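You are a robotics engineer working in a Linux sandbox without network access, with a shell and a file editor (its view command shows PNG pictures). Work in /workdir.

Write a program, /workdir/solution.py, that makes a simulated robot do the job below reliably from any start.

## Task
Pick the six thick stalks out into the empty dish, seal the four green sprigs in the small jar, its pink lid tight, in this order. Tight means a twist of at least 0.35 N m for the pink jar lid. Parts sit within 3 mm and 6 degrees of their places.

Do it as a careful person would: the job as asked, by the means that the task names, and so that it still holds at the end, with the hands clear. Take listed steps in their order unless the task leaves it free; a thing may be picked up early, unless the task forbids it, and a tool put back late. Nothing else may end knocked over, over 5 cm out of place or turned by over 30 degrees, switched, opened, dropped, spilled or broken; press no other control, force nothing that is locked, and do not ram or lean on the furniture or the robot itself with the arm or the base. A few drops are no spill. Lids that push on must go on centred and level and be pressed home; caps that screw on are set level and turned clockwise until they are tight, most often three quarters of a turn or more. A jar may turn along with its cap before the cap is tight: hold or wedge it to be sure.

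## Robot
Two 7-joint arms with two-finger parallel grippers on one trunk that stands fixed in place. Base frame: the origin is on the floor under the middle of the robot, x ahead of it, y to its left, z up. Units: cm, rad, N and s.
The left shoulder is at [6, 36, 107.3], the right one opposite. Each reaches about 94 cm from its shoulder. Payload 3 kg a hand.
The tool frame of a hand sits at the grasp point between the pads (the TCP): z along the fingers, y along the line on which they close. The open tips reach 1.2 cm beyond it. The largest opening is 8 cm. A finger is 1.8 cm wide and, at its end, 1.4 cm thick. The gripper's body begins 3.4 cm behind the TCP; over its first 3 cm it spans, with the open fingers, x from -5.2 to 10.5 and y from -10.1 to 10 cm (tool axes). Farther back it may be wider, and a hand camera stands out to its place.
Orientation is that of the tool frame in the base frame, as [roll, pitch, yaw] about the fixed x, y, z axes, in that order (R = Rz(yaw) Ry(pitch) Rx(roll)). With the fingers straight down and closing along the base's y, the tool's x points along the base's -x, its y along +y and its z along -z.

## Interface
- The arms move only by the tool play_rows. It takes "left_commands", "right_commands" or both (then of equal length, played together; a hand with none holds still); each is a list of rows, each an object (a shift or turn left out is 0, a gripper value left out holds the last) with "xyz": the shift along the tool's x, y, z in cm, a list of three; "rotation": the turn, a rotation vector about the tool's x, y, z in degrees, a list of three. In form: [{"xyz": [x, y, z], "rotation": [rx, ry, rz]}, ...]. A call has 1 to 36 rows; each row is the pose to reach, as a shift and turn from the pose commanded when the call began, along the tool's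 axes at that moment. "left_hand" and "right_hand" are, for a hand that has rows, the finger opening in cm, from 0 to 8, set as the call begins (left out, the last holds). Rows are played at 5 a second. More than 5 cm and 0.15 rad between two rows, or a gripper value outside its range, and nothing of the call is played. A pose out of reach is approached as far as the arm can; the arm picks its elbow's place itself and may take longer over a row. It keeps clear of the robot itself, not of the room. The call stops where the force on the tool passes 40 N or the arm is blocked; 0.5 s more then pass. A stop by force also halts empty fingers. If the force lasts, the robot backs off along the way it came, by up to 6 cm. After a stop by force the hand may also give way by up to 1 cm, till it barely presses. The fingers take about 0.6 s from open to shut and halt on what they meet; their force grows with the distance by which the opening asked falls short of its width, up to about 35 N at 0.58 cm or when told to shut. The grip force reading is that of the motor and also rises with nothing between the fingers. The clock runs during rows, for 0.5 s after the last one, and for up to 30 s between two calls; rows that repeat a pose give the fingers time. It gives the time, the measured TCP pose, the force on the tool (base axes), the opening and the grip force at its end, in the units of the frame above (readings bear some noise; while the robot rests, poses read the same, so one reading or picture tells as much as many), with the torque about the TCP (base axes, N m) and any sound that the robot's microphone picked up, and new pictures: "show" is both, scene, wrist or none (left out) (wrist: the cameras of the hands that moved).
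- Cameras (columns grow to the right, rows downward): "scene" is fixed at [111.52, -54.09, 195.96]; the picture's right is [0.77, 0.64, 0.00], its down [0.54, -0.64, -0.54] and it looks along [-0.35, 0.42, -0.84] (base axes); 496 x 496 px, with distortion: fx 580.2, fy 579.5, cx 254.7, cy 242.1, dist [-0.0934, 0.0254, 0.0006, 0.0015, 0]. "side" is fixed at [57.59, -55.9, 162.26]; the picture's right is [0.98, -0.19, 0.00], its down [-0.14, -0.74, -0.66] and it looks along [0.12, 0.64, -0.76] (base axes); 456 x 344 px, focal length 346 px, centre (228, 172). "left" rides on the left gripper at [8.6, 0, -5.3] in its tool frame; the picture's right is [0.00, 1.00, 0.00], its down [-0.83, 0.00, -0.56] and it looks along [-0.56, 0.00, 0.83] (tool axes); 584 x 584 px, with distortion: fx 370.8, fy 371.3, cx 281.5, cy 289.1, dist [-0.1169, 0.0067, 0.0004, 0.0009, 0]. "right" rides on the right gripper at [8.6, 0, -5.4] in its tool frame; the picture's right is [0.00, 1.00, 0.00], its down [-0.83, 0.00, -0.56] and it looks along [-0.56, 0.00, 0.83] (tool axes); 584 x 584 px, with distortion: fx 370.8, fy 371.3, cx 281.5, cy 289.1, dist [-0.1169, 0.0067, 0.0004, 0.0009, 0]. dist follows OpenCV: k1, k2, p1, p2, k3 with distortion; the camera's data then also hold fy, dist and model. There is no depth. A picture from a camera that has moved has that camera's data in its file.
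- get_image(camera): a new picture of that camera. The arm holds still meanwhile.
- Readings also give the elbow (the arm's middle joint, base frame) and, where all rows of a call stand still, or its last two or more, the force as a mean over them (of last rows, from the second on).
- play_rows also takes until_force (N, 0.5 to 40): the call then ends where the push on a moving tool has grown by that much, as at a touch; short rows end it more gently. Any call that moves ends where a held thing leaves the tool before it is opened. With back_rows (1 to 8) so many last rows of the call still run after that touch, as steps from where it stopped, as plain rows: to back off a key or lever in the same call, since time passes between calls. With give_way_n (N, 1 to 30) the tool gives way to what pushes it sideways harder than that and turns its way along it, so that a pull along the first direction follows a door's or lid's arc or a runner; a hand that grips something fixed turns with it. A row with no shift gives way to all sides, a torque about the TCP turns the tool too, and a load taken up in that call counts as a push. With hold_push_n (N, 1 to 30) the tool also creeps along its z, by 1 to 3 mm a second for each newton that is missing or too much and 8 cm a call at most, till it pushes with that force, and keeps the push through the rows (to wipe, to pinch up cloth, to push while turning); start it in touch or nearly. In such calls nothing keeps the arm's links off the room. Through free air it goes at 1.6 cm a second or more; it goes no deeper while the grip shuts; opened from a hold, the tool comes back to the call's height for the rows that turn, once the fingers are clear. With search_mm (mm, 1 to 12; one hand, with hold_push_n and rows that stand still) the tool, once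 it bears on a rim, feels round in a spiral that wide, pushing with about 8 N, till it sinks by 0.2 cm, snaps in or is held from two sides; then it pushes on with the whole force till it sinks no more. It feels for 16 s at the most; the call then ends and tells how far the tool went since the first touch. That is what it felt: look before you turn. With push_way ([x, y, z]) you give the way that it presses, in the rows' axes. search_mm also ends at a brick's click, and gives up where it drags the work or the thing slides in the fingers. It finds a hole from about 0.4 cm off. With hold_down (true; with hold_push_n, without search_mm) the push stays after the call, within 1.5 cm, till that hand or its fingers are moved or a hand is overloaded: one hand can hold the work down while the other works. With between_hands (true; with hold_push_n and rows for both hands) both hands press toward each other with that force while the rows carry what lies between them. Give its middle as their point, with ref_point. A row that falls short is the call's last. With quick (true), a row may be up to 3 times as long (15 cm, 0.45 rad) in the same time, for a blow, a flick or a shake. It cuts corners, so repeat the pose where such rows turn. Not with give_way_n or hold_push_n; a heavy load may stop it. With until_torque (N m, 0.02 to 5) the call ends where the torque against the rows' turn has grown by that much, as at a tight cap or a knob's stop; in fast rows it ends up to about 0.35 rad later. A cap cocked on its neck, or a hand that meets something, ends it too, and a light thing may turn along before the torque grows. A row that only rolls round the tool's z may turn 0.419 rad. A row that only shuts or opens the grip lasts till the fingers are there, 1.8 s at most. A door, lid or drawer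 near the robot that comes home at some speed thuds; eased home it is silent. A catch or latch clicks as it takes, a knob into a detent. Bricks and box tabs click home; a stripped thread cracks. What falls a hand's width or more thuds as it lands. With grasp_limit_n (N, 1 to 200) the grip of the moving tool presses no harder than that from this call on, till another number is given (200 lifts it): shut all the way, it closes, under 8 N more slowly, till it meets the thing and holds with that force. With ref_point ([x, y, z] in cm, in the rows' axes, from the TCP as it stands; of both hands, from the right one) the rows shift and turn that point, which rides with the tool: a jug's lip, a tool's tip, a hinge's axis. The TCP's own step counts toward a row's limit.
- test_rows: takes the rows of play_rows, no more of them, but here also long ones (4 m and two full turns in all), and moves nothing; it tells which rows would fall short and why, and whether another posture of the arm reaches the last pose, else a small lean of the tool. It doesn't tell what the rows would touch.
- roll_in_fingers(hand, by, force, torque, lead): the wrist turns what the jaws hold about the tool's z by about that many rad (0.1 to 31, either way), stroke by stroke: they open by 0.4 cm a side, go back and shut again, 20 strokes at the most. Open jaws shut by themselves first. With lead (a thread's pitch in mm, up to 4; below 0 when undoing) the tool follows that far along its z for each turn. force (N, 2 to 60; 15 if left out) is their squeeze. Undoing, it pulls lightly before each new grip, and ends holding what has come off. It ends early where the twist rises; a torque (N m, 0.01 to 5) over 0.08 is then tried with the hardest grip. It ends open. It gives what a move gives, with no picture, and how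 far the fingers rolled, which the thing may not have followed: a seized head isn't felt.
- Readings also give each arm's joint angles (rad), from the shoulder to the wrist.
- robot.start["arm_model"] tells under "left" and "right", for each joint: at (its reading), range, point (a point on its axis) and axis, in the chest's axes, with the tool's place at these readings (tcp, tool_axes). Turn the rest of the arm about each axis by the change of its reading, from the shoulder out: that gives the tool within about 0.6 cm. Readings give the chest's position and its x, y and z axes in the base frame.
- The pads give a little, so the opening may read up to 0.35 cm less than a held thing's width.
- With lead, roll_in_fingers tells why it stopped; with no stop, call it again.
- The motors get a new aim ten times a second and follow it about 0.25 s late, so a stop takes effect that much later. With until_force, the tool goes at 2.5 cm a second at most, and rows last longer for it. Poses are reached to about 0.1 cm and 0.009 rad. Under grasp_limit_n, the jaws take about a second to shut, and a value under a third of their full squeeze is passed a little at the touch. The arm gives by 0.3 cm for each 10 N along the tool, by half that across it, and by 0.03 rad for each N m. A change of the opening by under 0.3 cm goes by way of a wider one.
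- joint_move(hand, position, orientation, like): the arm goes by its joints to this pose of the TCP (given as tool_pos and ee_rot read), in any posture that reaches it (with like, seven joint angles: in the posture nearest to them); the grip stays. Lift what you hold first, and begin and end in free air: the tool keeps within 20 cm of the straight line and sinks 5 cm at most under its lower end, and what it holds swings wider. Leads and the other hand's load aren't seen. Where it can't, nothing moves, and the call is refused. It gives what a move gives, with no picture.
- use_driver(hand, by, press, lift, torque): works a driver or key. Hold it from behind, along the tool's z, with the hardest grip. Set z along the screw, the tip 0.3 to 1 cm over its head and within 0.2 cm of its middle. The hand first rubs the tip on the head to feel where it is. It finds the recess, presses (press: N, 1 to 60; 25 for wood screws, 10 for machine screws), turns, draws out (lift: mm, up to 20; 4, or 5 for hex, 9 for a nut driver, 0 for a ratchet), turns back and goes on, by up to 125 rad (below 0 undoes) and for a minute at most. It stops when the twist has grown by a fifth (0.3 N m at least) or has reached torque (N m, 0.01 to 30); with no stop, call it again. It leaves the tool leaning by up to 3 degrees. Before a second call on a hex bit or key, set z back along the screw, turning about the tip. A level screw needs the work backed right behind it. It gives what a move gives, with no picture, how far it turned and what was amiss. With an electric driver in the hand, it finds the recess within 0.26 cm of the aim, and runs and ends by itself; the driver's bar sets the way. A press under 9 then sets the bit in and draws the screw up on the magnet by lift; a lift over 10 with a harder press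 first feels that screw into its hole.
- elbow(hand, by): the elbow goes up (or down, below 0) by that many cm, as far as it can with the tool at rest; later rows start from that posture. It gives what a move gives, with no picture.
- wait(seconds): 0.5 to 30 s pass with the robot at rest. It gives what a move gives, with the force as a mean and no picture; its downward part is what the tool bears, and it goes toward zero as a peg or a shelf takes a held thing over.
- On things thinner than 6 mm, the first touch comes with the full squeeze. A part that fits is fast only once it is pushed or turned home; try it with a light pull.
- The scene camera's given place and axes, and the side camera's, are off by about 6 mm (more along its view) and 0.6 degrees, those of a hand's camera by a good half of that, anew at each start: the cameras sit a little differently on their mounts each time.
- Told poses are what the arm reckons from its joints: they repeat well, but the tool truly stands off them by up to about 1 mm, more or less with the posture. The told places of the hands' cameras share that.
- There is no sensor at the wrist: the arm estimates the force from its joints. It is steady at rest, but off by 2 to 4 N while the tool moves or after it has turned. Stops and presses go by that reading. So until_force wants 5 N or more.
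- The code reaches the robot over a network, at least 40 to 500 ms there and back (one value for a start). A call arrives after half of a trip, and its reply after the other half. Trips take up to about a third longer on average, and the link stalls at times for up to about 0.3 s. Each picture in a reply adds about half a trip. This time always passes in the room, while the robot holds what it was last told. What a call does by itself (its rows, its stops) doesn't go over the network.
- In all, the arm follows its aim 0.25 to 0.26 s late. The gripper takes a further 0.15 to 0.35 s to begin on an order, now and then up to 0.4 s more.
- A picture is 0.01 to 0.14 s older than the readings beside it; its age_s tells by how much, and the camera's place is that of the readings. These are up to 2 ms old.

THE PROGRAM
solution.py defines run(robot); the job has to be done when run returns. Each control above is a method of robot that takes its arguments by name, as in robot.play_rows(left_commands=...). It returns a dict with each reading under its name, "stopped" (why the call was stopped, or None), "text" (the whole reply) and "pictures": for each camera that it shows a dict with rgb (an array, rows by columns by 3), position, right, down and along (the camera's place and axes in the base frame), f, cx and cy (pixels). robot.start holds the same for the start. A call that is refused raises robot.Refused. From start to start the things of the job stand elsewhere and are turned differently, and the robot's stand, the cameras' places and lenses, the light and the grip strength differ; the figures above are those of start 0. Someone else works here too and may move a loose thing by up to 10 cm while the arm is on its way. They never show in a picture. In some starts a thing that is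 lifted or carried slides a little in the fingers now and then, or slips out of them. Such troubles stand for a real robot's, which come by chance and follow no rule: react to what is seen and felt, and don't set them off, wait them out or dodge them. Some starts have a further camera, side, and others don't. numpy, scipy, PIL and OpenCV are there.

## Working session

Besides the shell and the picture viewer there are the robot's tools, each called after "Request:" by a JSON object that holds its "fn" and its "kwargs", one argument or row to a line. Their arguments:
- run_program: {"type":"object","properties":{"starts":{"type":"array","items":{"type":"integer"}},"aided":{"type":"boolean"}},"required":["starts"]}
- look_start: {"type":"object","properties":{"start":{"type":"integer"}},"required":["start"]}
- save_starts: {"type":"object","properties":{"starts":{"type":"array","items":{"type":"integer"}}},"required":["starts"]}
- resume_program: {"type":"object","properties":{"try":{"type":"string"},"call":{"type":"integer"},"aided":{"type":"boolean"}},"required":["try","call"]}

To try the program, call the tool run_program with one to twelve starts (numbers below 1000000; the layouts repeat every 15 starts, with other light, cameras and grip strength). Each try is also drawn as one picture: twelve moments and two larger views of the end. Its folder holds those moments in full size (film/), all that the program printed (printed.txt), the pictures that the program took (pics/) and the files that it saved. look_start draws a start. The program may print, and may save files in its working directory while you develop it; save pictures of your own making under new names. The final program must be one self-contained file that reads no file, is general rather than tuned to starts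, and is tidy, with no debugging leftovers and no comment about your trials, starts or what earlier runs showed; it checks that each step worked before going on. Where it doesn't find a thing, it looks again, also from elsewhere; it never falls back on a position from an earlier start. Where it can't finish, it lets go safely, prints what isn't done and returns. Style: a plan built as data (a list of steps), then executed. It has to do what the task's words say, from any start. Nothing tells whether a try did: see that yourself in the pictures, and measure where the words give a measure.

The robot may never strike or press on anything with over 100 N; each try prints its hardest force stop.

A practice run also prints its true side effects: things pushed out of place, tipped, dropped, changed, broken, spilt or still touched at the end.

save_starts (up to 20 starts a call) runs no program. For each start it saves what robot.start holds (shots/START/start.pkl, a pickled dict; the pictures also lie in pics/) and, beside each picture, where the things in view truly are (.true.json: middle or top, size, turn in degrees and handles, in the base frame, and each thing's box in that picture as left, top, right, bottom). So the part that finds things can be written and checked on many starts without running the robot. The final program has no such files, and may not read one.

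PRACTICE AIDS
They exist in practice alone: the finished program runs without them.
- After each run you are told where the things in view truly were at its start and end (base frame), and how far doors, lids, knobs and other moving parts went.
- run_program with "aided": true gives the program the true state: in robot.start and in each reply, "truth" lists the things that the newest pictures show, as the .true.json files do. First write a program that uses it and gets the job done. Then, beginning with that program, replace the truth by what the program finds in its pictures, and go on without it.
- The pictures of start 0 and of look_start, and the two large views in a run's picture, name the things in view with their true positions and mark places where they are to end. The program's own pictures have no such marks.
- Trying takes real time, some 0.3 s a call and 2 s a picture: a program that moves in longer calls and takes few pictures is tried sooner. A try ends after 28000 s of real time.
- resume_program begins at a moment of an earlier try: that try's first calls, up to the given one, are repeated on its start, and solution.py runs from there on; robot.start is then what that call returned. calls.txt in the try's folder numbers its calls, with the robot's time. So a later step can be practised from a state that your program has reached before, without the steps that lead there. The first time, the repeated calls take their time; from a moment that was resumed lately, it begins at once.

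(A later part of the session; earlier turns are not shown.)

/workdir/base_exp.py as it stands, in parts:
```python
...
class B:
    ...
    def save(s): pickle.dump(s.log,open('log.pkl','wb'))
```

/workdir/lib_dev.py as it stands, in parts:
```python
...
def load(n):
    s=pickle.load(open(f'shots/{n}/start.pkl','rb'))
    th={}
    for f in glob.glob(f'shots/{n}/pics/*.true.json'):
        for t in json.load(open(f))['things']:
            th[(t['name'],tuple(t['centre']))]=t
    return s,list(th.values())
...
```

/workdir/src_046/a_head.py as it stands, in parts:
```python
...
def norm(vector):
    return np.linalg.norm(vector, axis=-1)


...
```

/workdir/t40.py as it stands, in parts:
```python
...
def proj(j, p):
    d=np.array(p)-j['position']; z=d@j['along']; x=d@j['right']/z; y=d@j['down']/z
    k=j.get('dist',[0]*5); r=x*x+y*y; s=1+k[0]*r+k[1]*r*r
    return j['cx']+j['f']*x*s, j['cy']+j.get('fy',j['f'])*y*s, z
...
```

View /workdir/v.png

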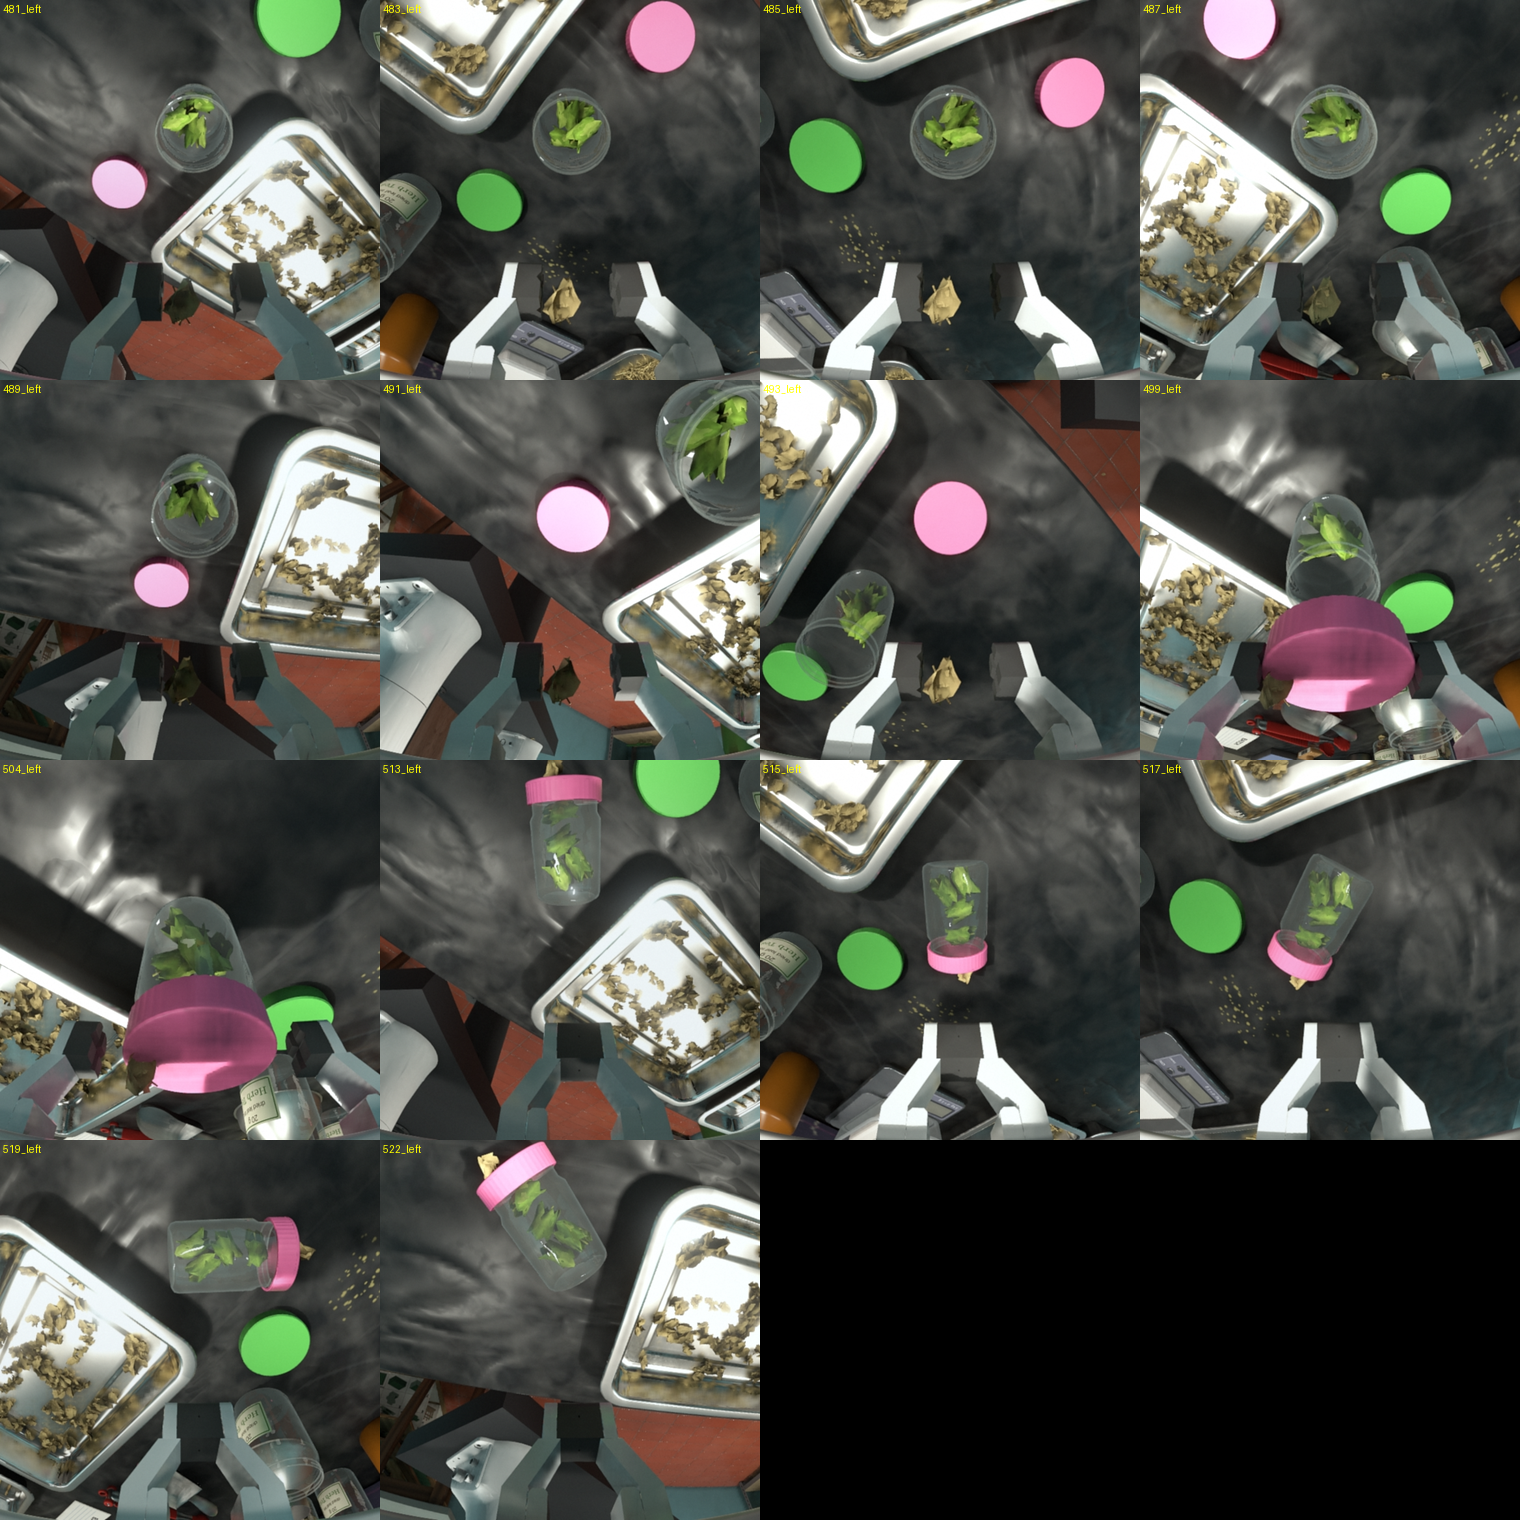

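```bash
cd /workdir && cat > t46.py <<'E'
import json, glob, os, collections
import numpy as np
from PIL import Image, ImageDraw
import t40
S=[205,206,207,208,209,210,211,213,214]
size=330
im=Image.new('RGB',(5*size,4*size)); d=ImageDraw.Draw(im)
for i,s in enumerate(S):
    run=f'046_start{s}'; A=[]
    for f in sorted(glob.glob(f'runs/{run}/pics/*.json'), key=lambda f:int(os.path.basename(f).split('_')[0])):
        if 'true' in f or 'scene' in f or 'side' in f: continue
        j=json.load(open(f)); p=j['position']; a=j['along']; k=(76-p[2])/a[2] if a[2]<0 else 0
        A.append((f[:-5]+'.png',p[0]+k*a[0],p[1]+k*a[1],p[2]-76))
    H=[a for a in A if 27.3<a[3]<28.6]
    P=np.array([a[1:3] for a in H]); n=(np.linalg.norm(P[:,None]-P[None],axis=2)<3).sum(1); c=P[n.argmax()]
    f=[a for a in H if np.linalg.norm(np.array(a[1:3])-c)<14][-1][0]
    im.paste(Image.open(f).crop((70,0,500,430)).resize((size,size),Image.LANCZOS),((i%5)*size,(i//5)*size))
    d.text(((i%5)*size+3,(i//5)*size+3),f'{s} {os.path.basename(f)}',fill=(255,255,0))
    f=A[-1][0]
    im.paste(Image.open(f).resize((size,size),Image.LANCZOS),((i%5)*size,(2+i//5)*size))
    d.text(((i%5)*size+3,(2+i//5)*size+3),f'{s} {os.path.basename(f)}',fill=(255,255,0))
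im.save('v46.png')
E
python t46.py; for s in 205 206 207 208 209 210 211 213 214; do echo "== $s"; cut -c1-200 runs/046_start$s/printed.txt; done
```

```text
== 205
The lid holds against a twist of 0.81 N m.
Done.
== 206
Looking again for a stalk: the load slipped out of the fingers.
Looking again for a stalk: stopped in row 1 (right hand): the force on the tool passed its limit at 40 N (the readings are from after the stop); the commanded pose is now the measured one.
Looking again for a stalk: no stalk lies there.
The lid holds against a twist of 0.96 N m.
Done.
== 207
The lid holds against a twist of 0.71 N m.
Done.
== 208
The lid holds against a twist of 0.63 N m.
Done.
== 209
Looking again for a stalk: the load slipped out of the fingers.
Looking again for a stalk: no stalk lies there.
The lid holds against a twist of 0.84 N m.
Done.
== 210
The lid holds against a twist of 1.01 N m.
Done.
== 211
Looking again for a stalk: the load slipped out of the fingers.
Looking again for a stalk: no stalk lies there.
The lid holds against a twist of 0.85 N m.
Done.
== 213
Looking again for a stalk: the load slipped out of the fingers.
Looking again for a stalk: the load slipped out of the fingers.
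The lid holds against a twist of 0.55 N m.
Done.
== 214
Looking again for a stalk: the fingers did not close on a stalk alone.
The lid holds against a twist of 0.84 N m.
Done.
```

View /workdir/v46.png

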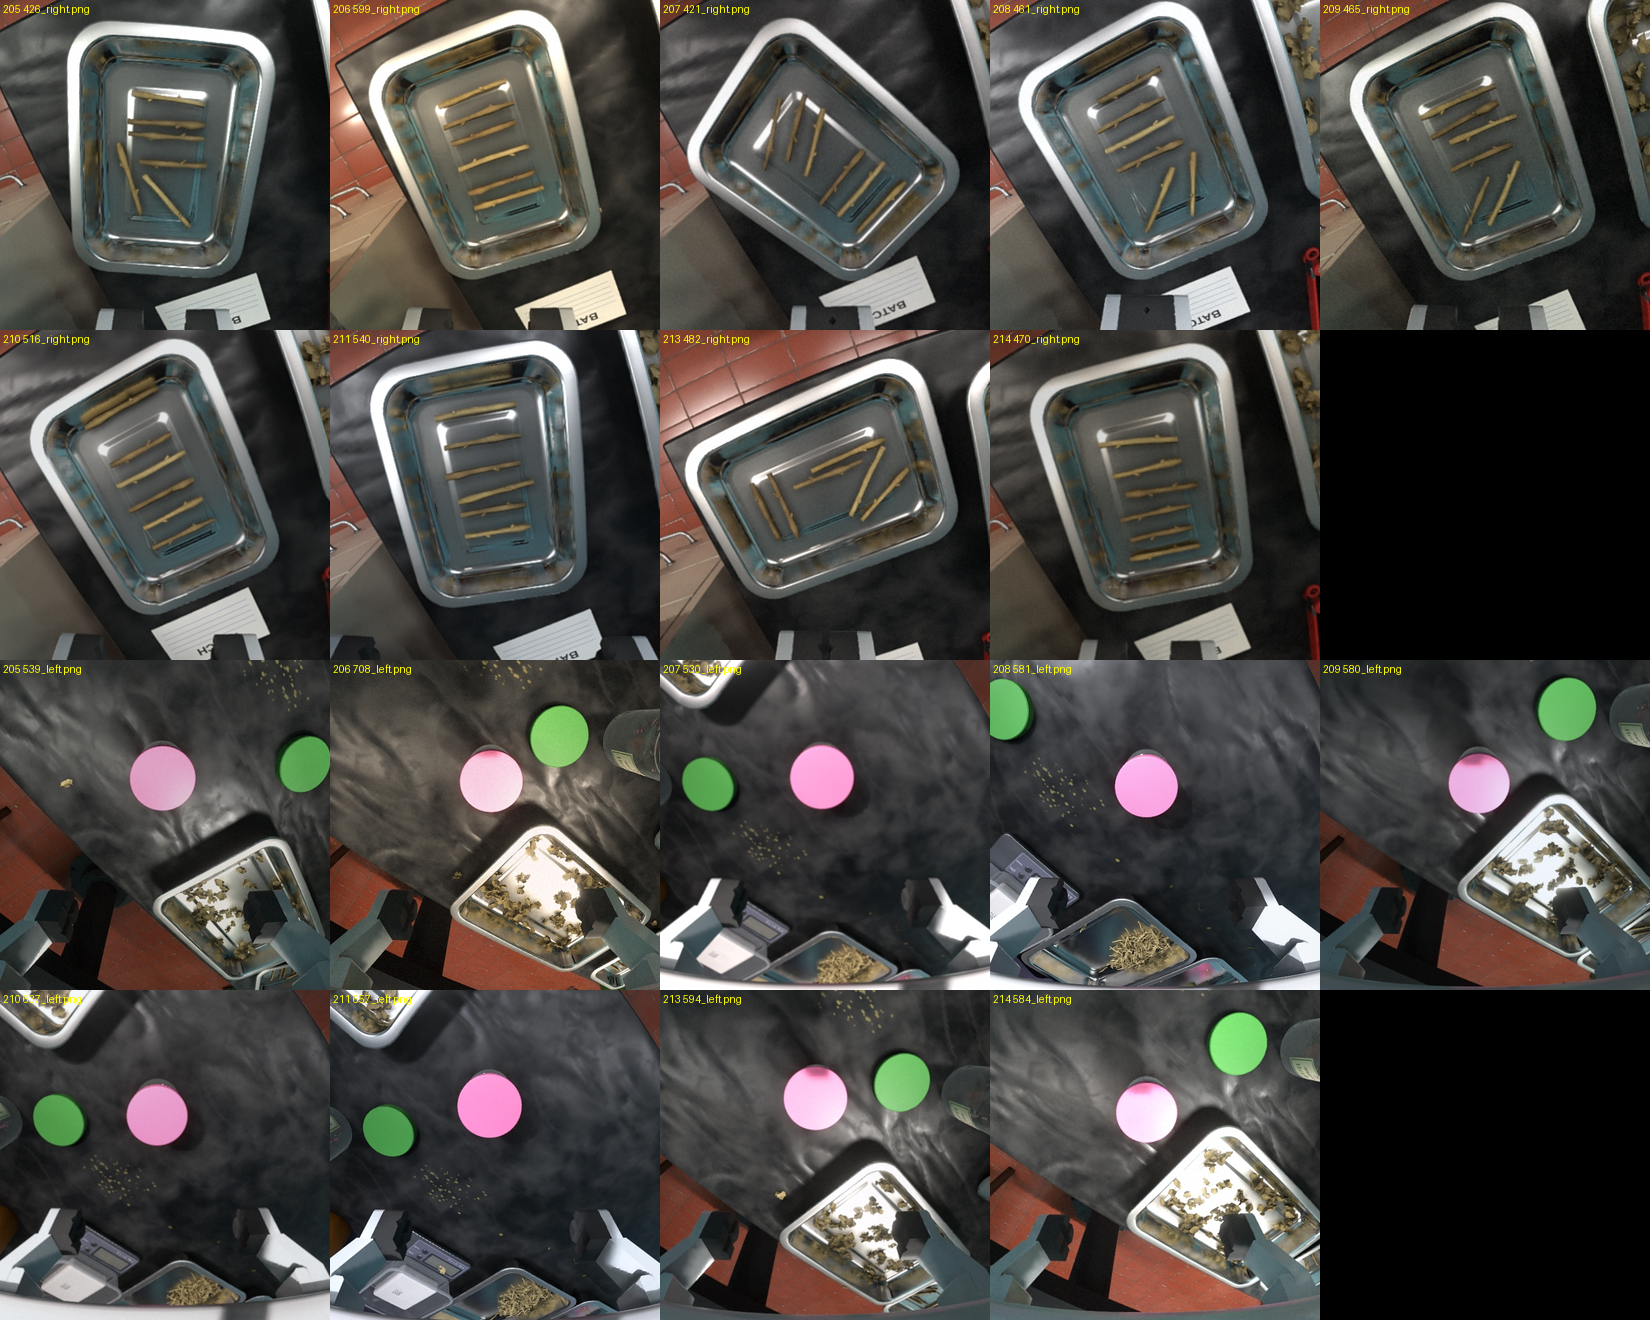

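```bash
cd /workdir && cat > t47.py <<'E'
import json, glob, os
import numpy as np
from PIL import Image, ImageDraw
from t40 import proj
K=584/330
Q=[(205,'539_left',67*K,123*K,76.4),(206,'708_left',127*K,215*K,76.4),(211,'657_left',113*K,280*K,78),(213,'594_left',120*K,205*K,76.4),(206,'599_right',70+271*430/330,211*430/330,76.4)]
size=300
im=Image.new('RGB',(5*size,2*size)); d=ImageDraw.Draw(im)
for i,(s,n,u,v,z) in enumerate(Q):
    base=f'runs/046_start{s}/pics/'; j=json.load(open(base+n+'.json'))
    xd,yd=(u-j['cx'])/j['f'],(v-j['cy'])/j['f']; x,y=xd,yd
    for _ in range(8):
        r=x*x+y*y; k=1+j['dist'][0]*r+j['dist'][1]*r*r; x,y=xd/k,yd/k
    ray=np.array(j['along'])+x*np.array(j['right'])+y*np.array(j['down'])
    p=np.array(j['position'])+ray*(z-j['position'][2])/ray[2]; print(s,p.round(1))
    best=None
    for f in glob.glob(base+'*.json'):
        if 'true' in f or 'scene' in f or 'side' in f or int(os.path.basename(f).split('_')[0])>62: continue
        jj=json.load(open(f)); uu,vv,zz=proj(jj,p)
        dd=p-jj['position']
        if zz>0.7*np.linalg.norm(dd) and 60<uu<520 and 50<vv<370 and (best is None or zz<best[0]): best=(zz,f)
    for row,f in enumerate([best and best[1],base+n+'.json']):
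        if not f: continue
        jj=json.load(open(f)); uu,vv,zz=proj(jj,p); h=7*jj['f']/zz
        im.paste(Image.open(f[:-5]+'.png').crop((int(uu-h),int(vv-h),int(uu+h),int(vv+h))).resize((size,size),Image.LANCZOS),(i*size,row*size))
        d.text((i*size+3,row*size+3),f'{s} {os.path.basename(f)[:-5]}',fill=(255,255,0))
im.save('v47.png')
E
python t47.py; cmp solution.py runs/046_start214/solution.py && echo "solution.py is the file that was run"
```

```text
205 [63.6 52.6 76.4]
206 [60.  22.3 76.4]
211 [103.5  48.8  78. ]
213 [61.  30.2 76.4]
206 [ 76.2 -18.2  76.4]
solution.py is the file that was run
```

View /workdir/v47.png

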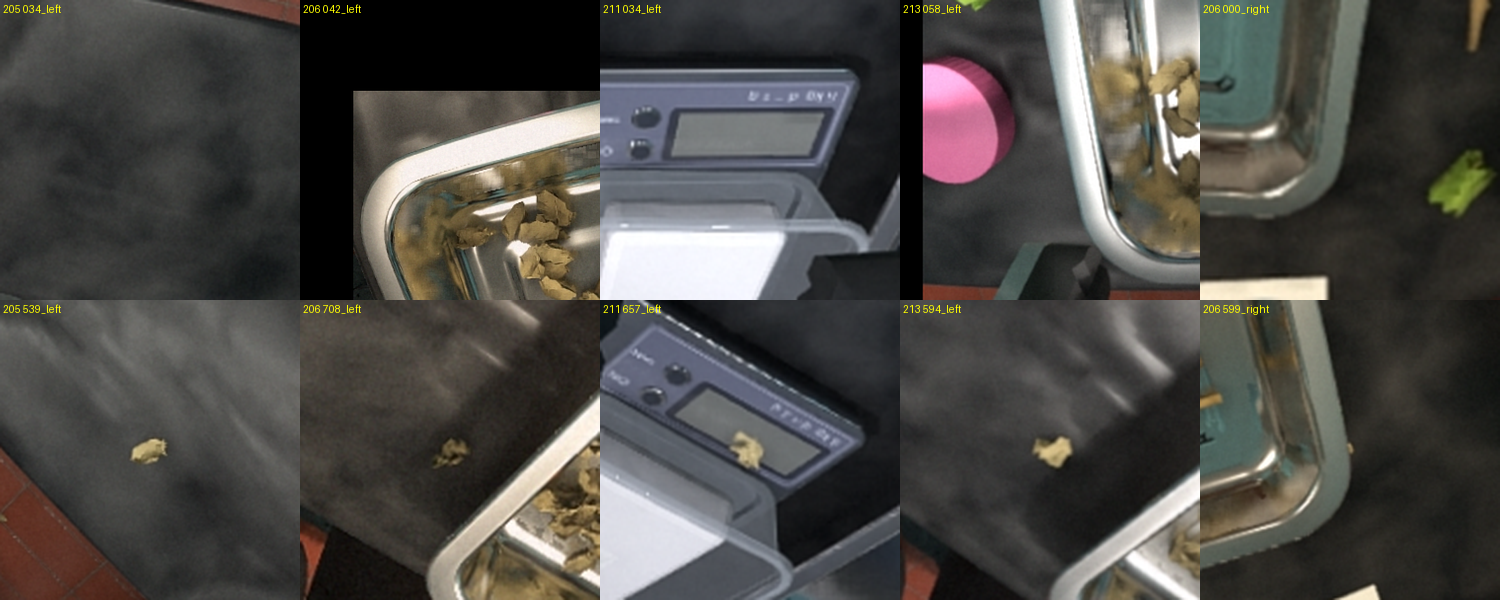

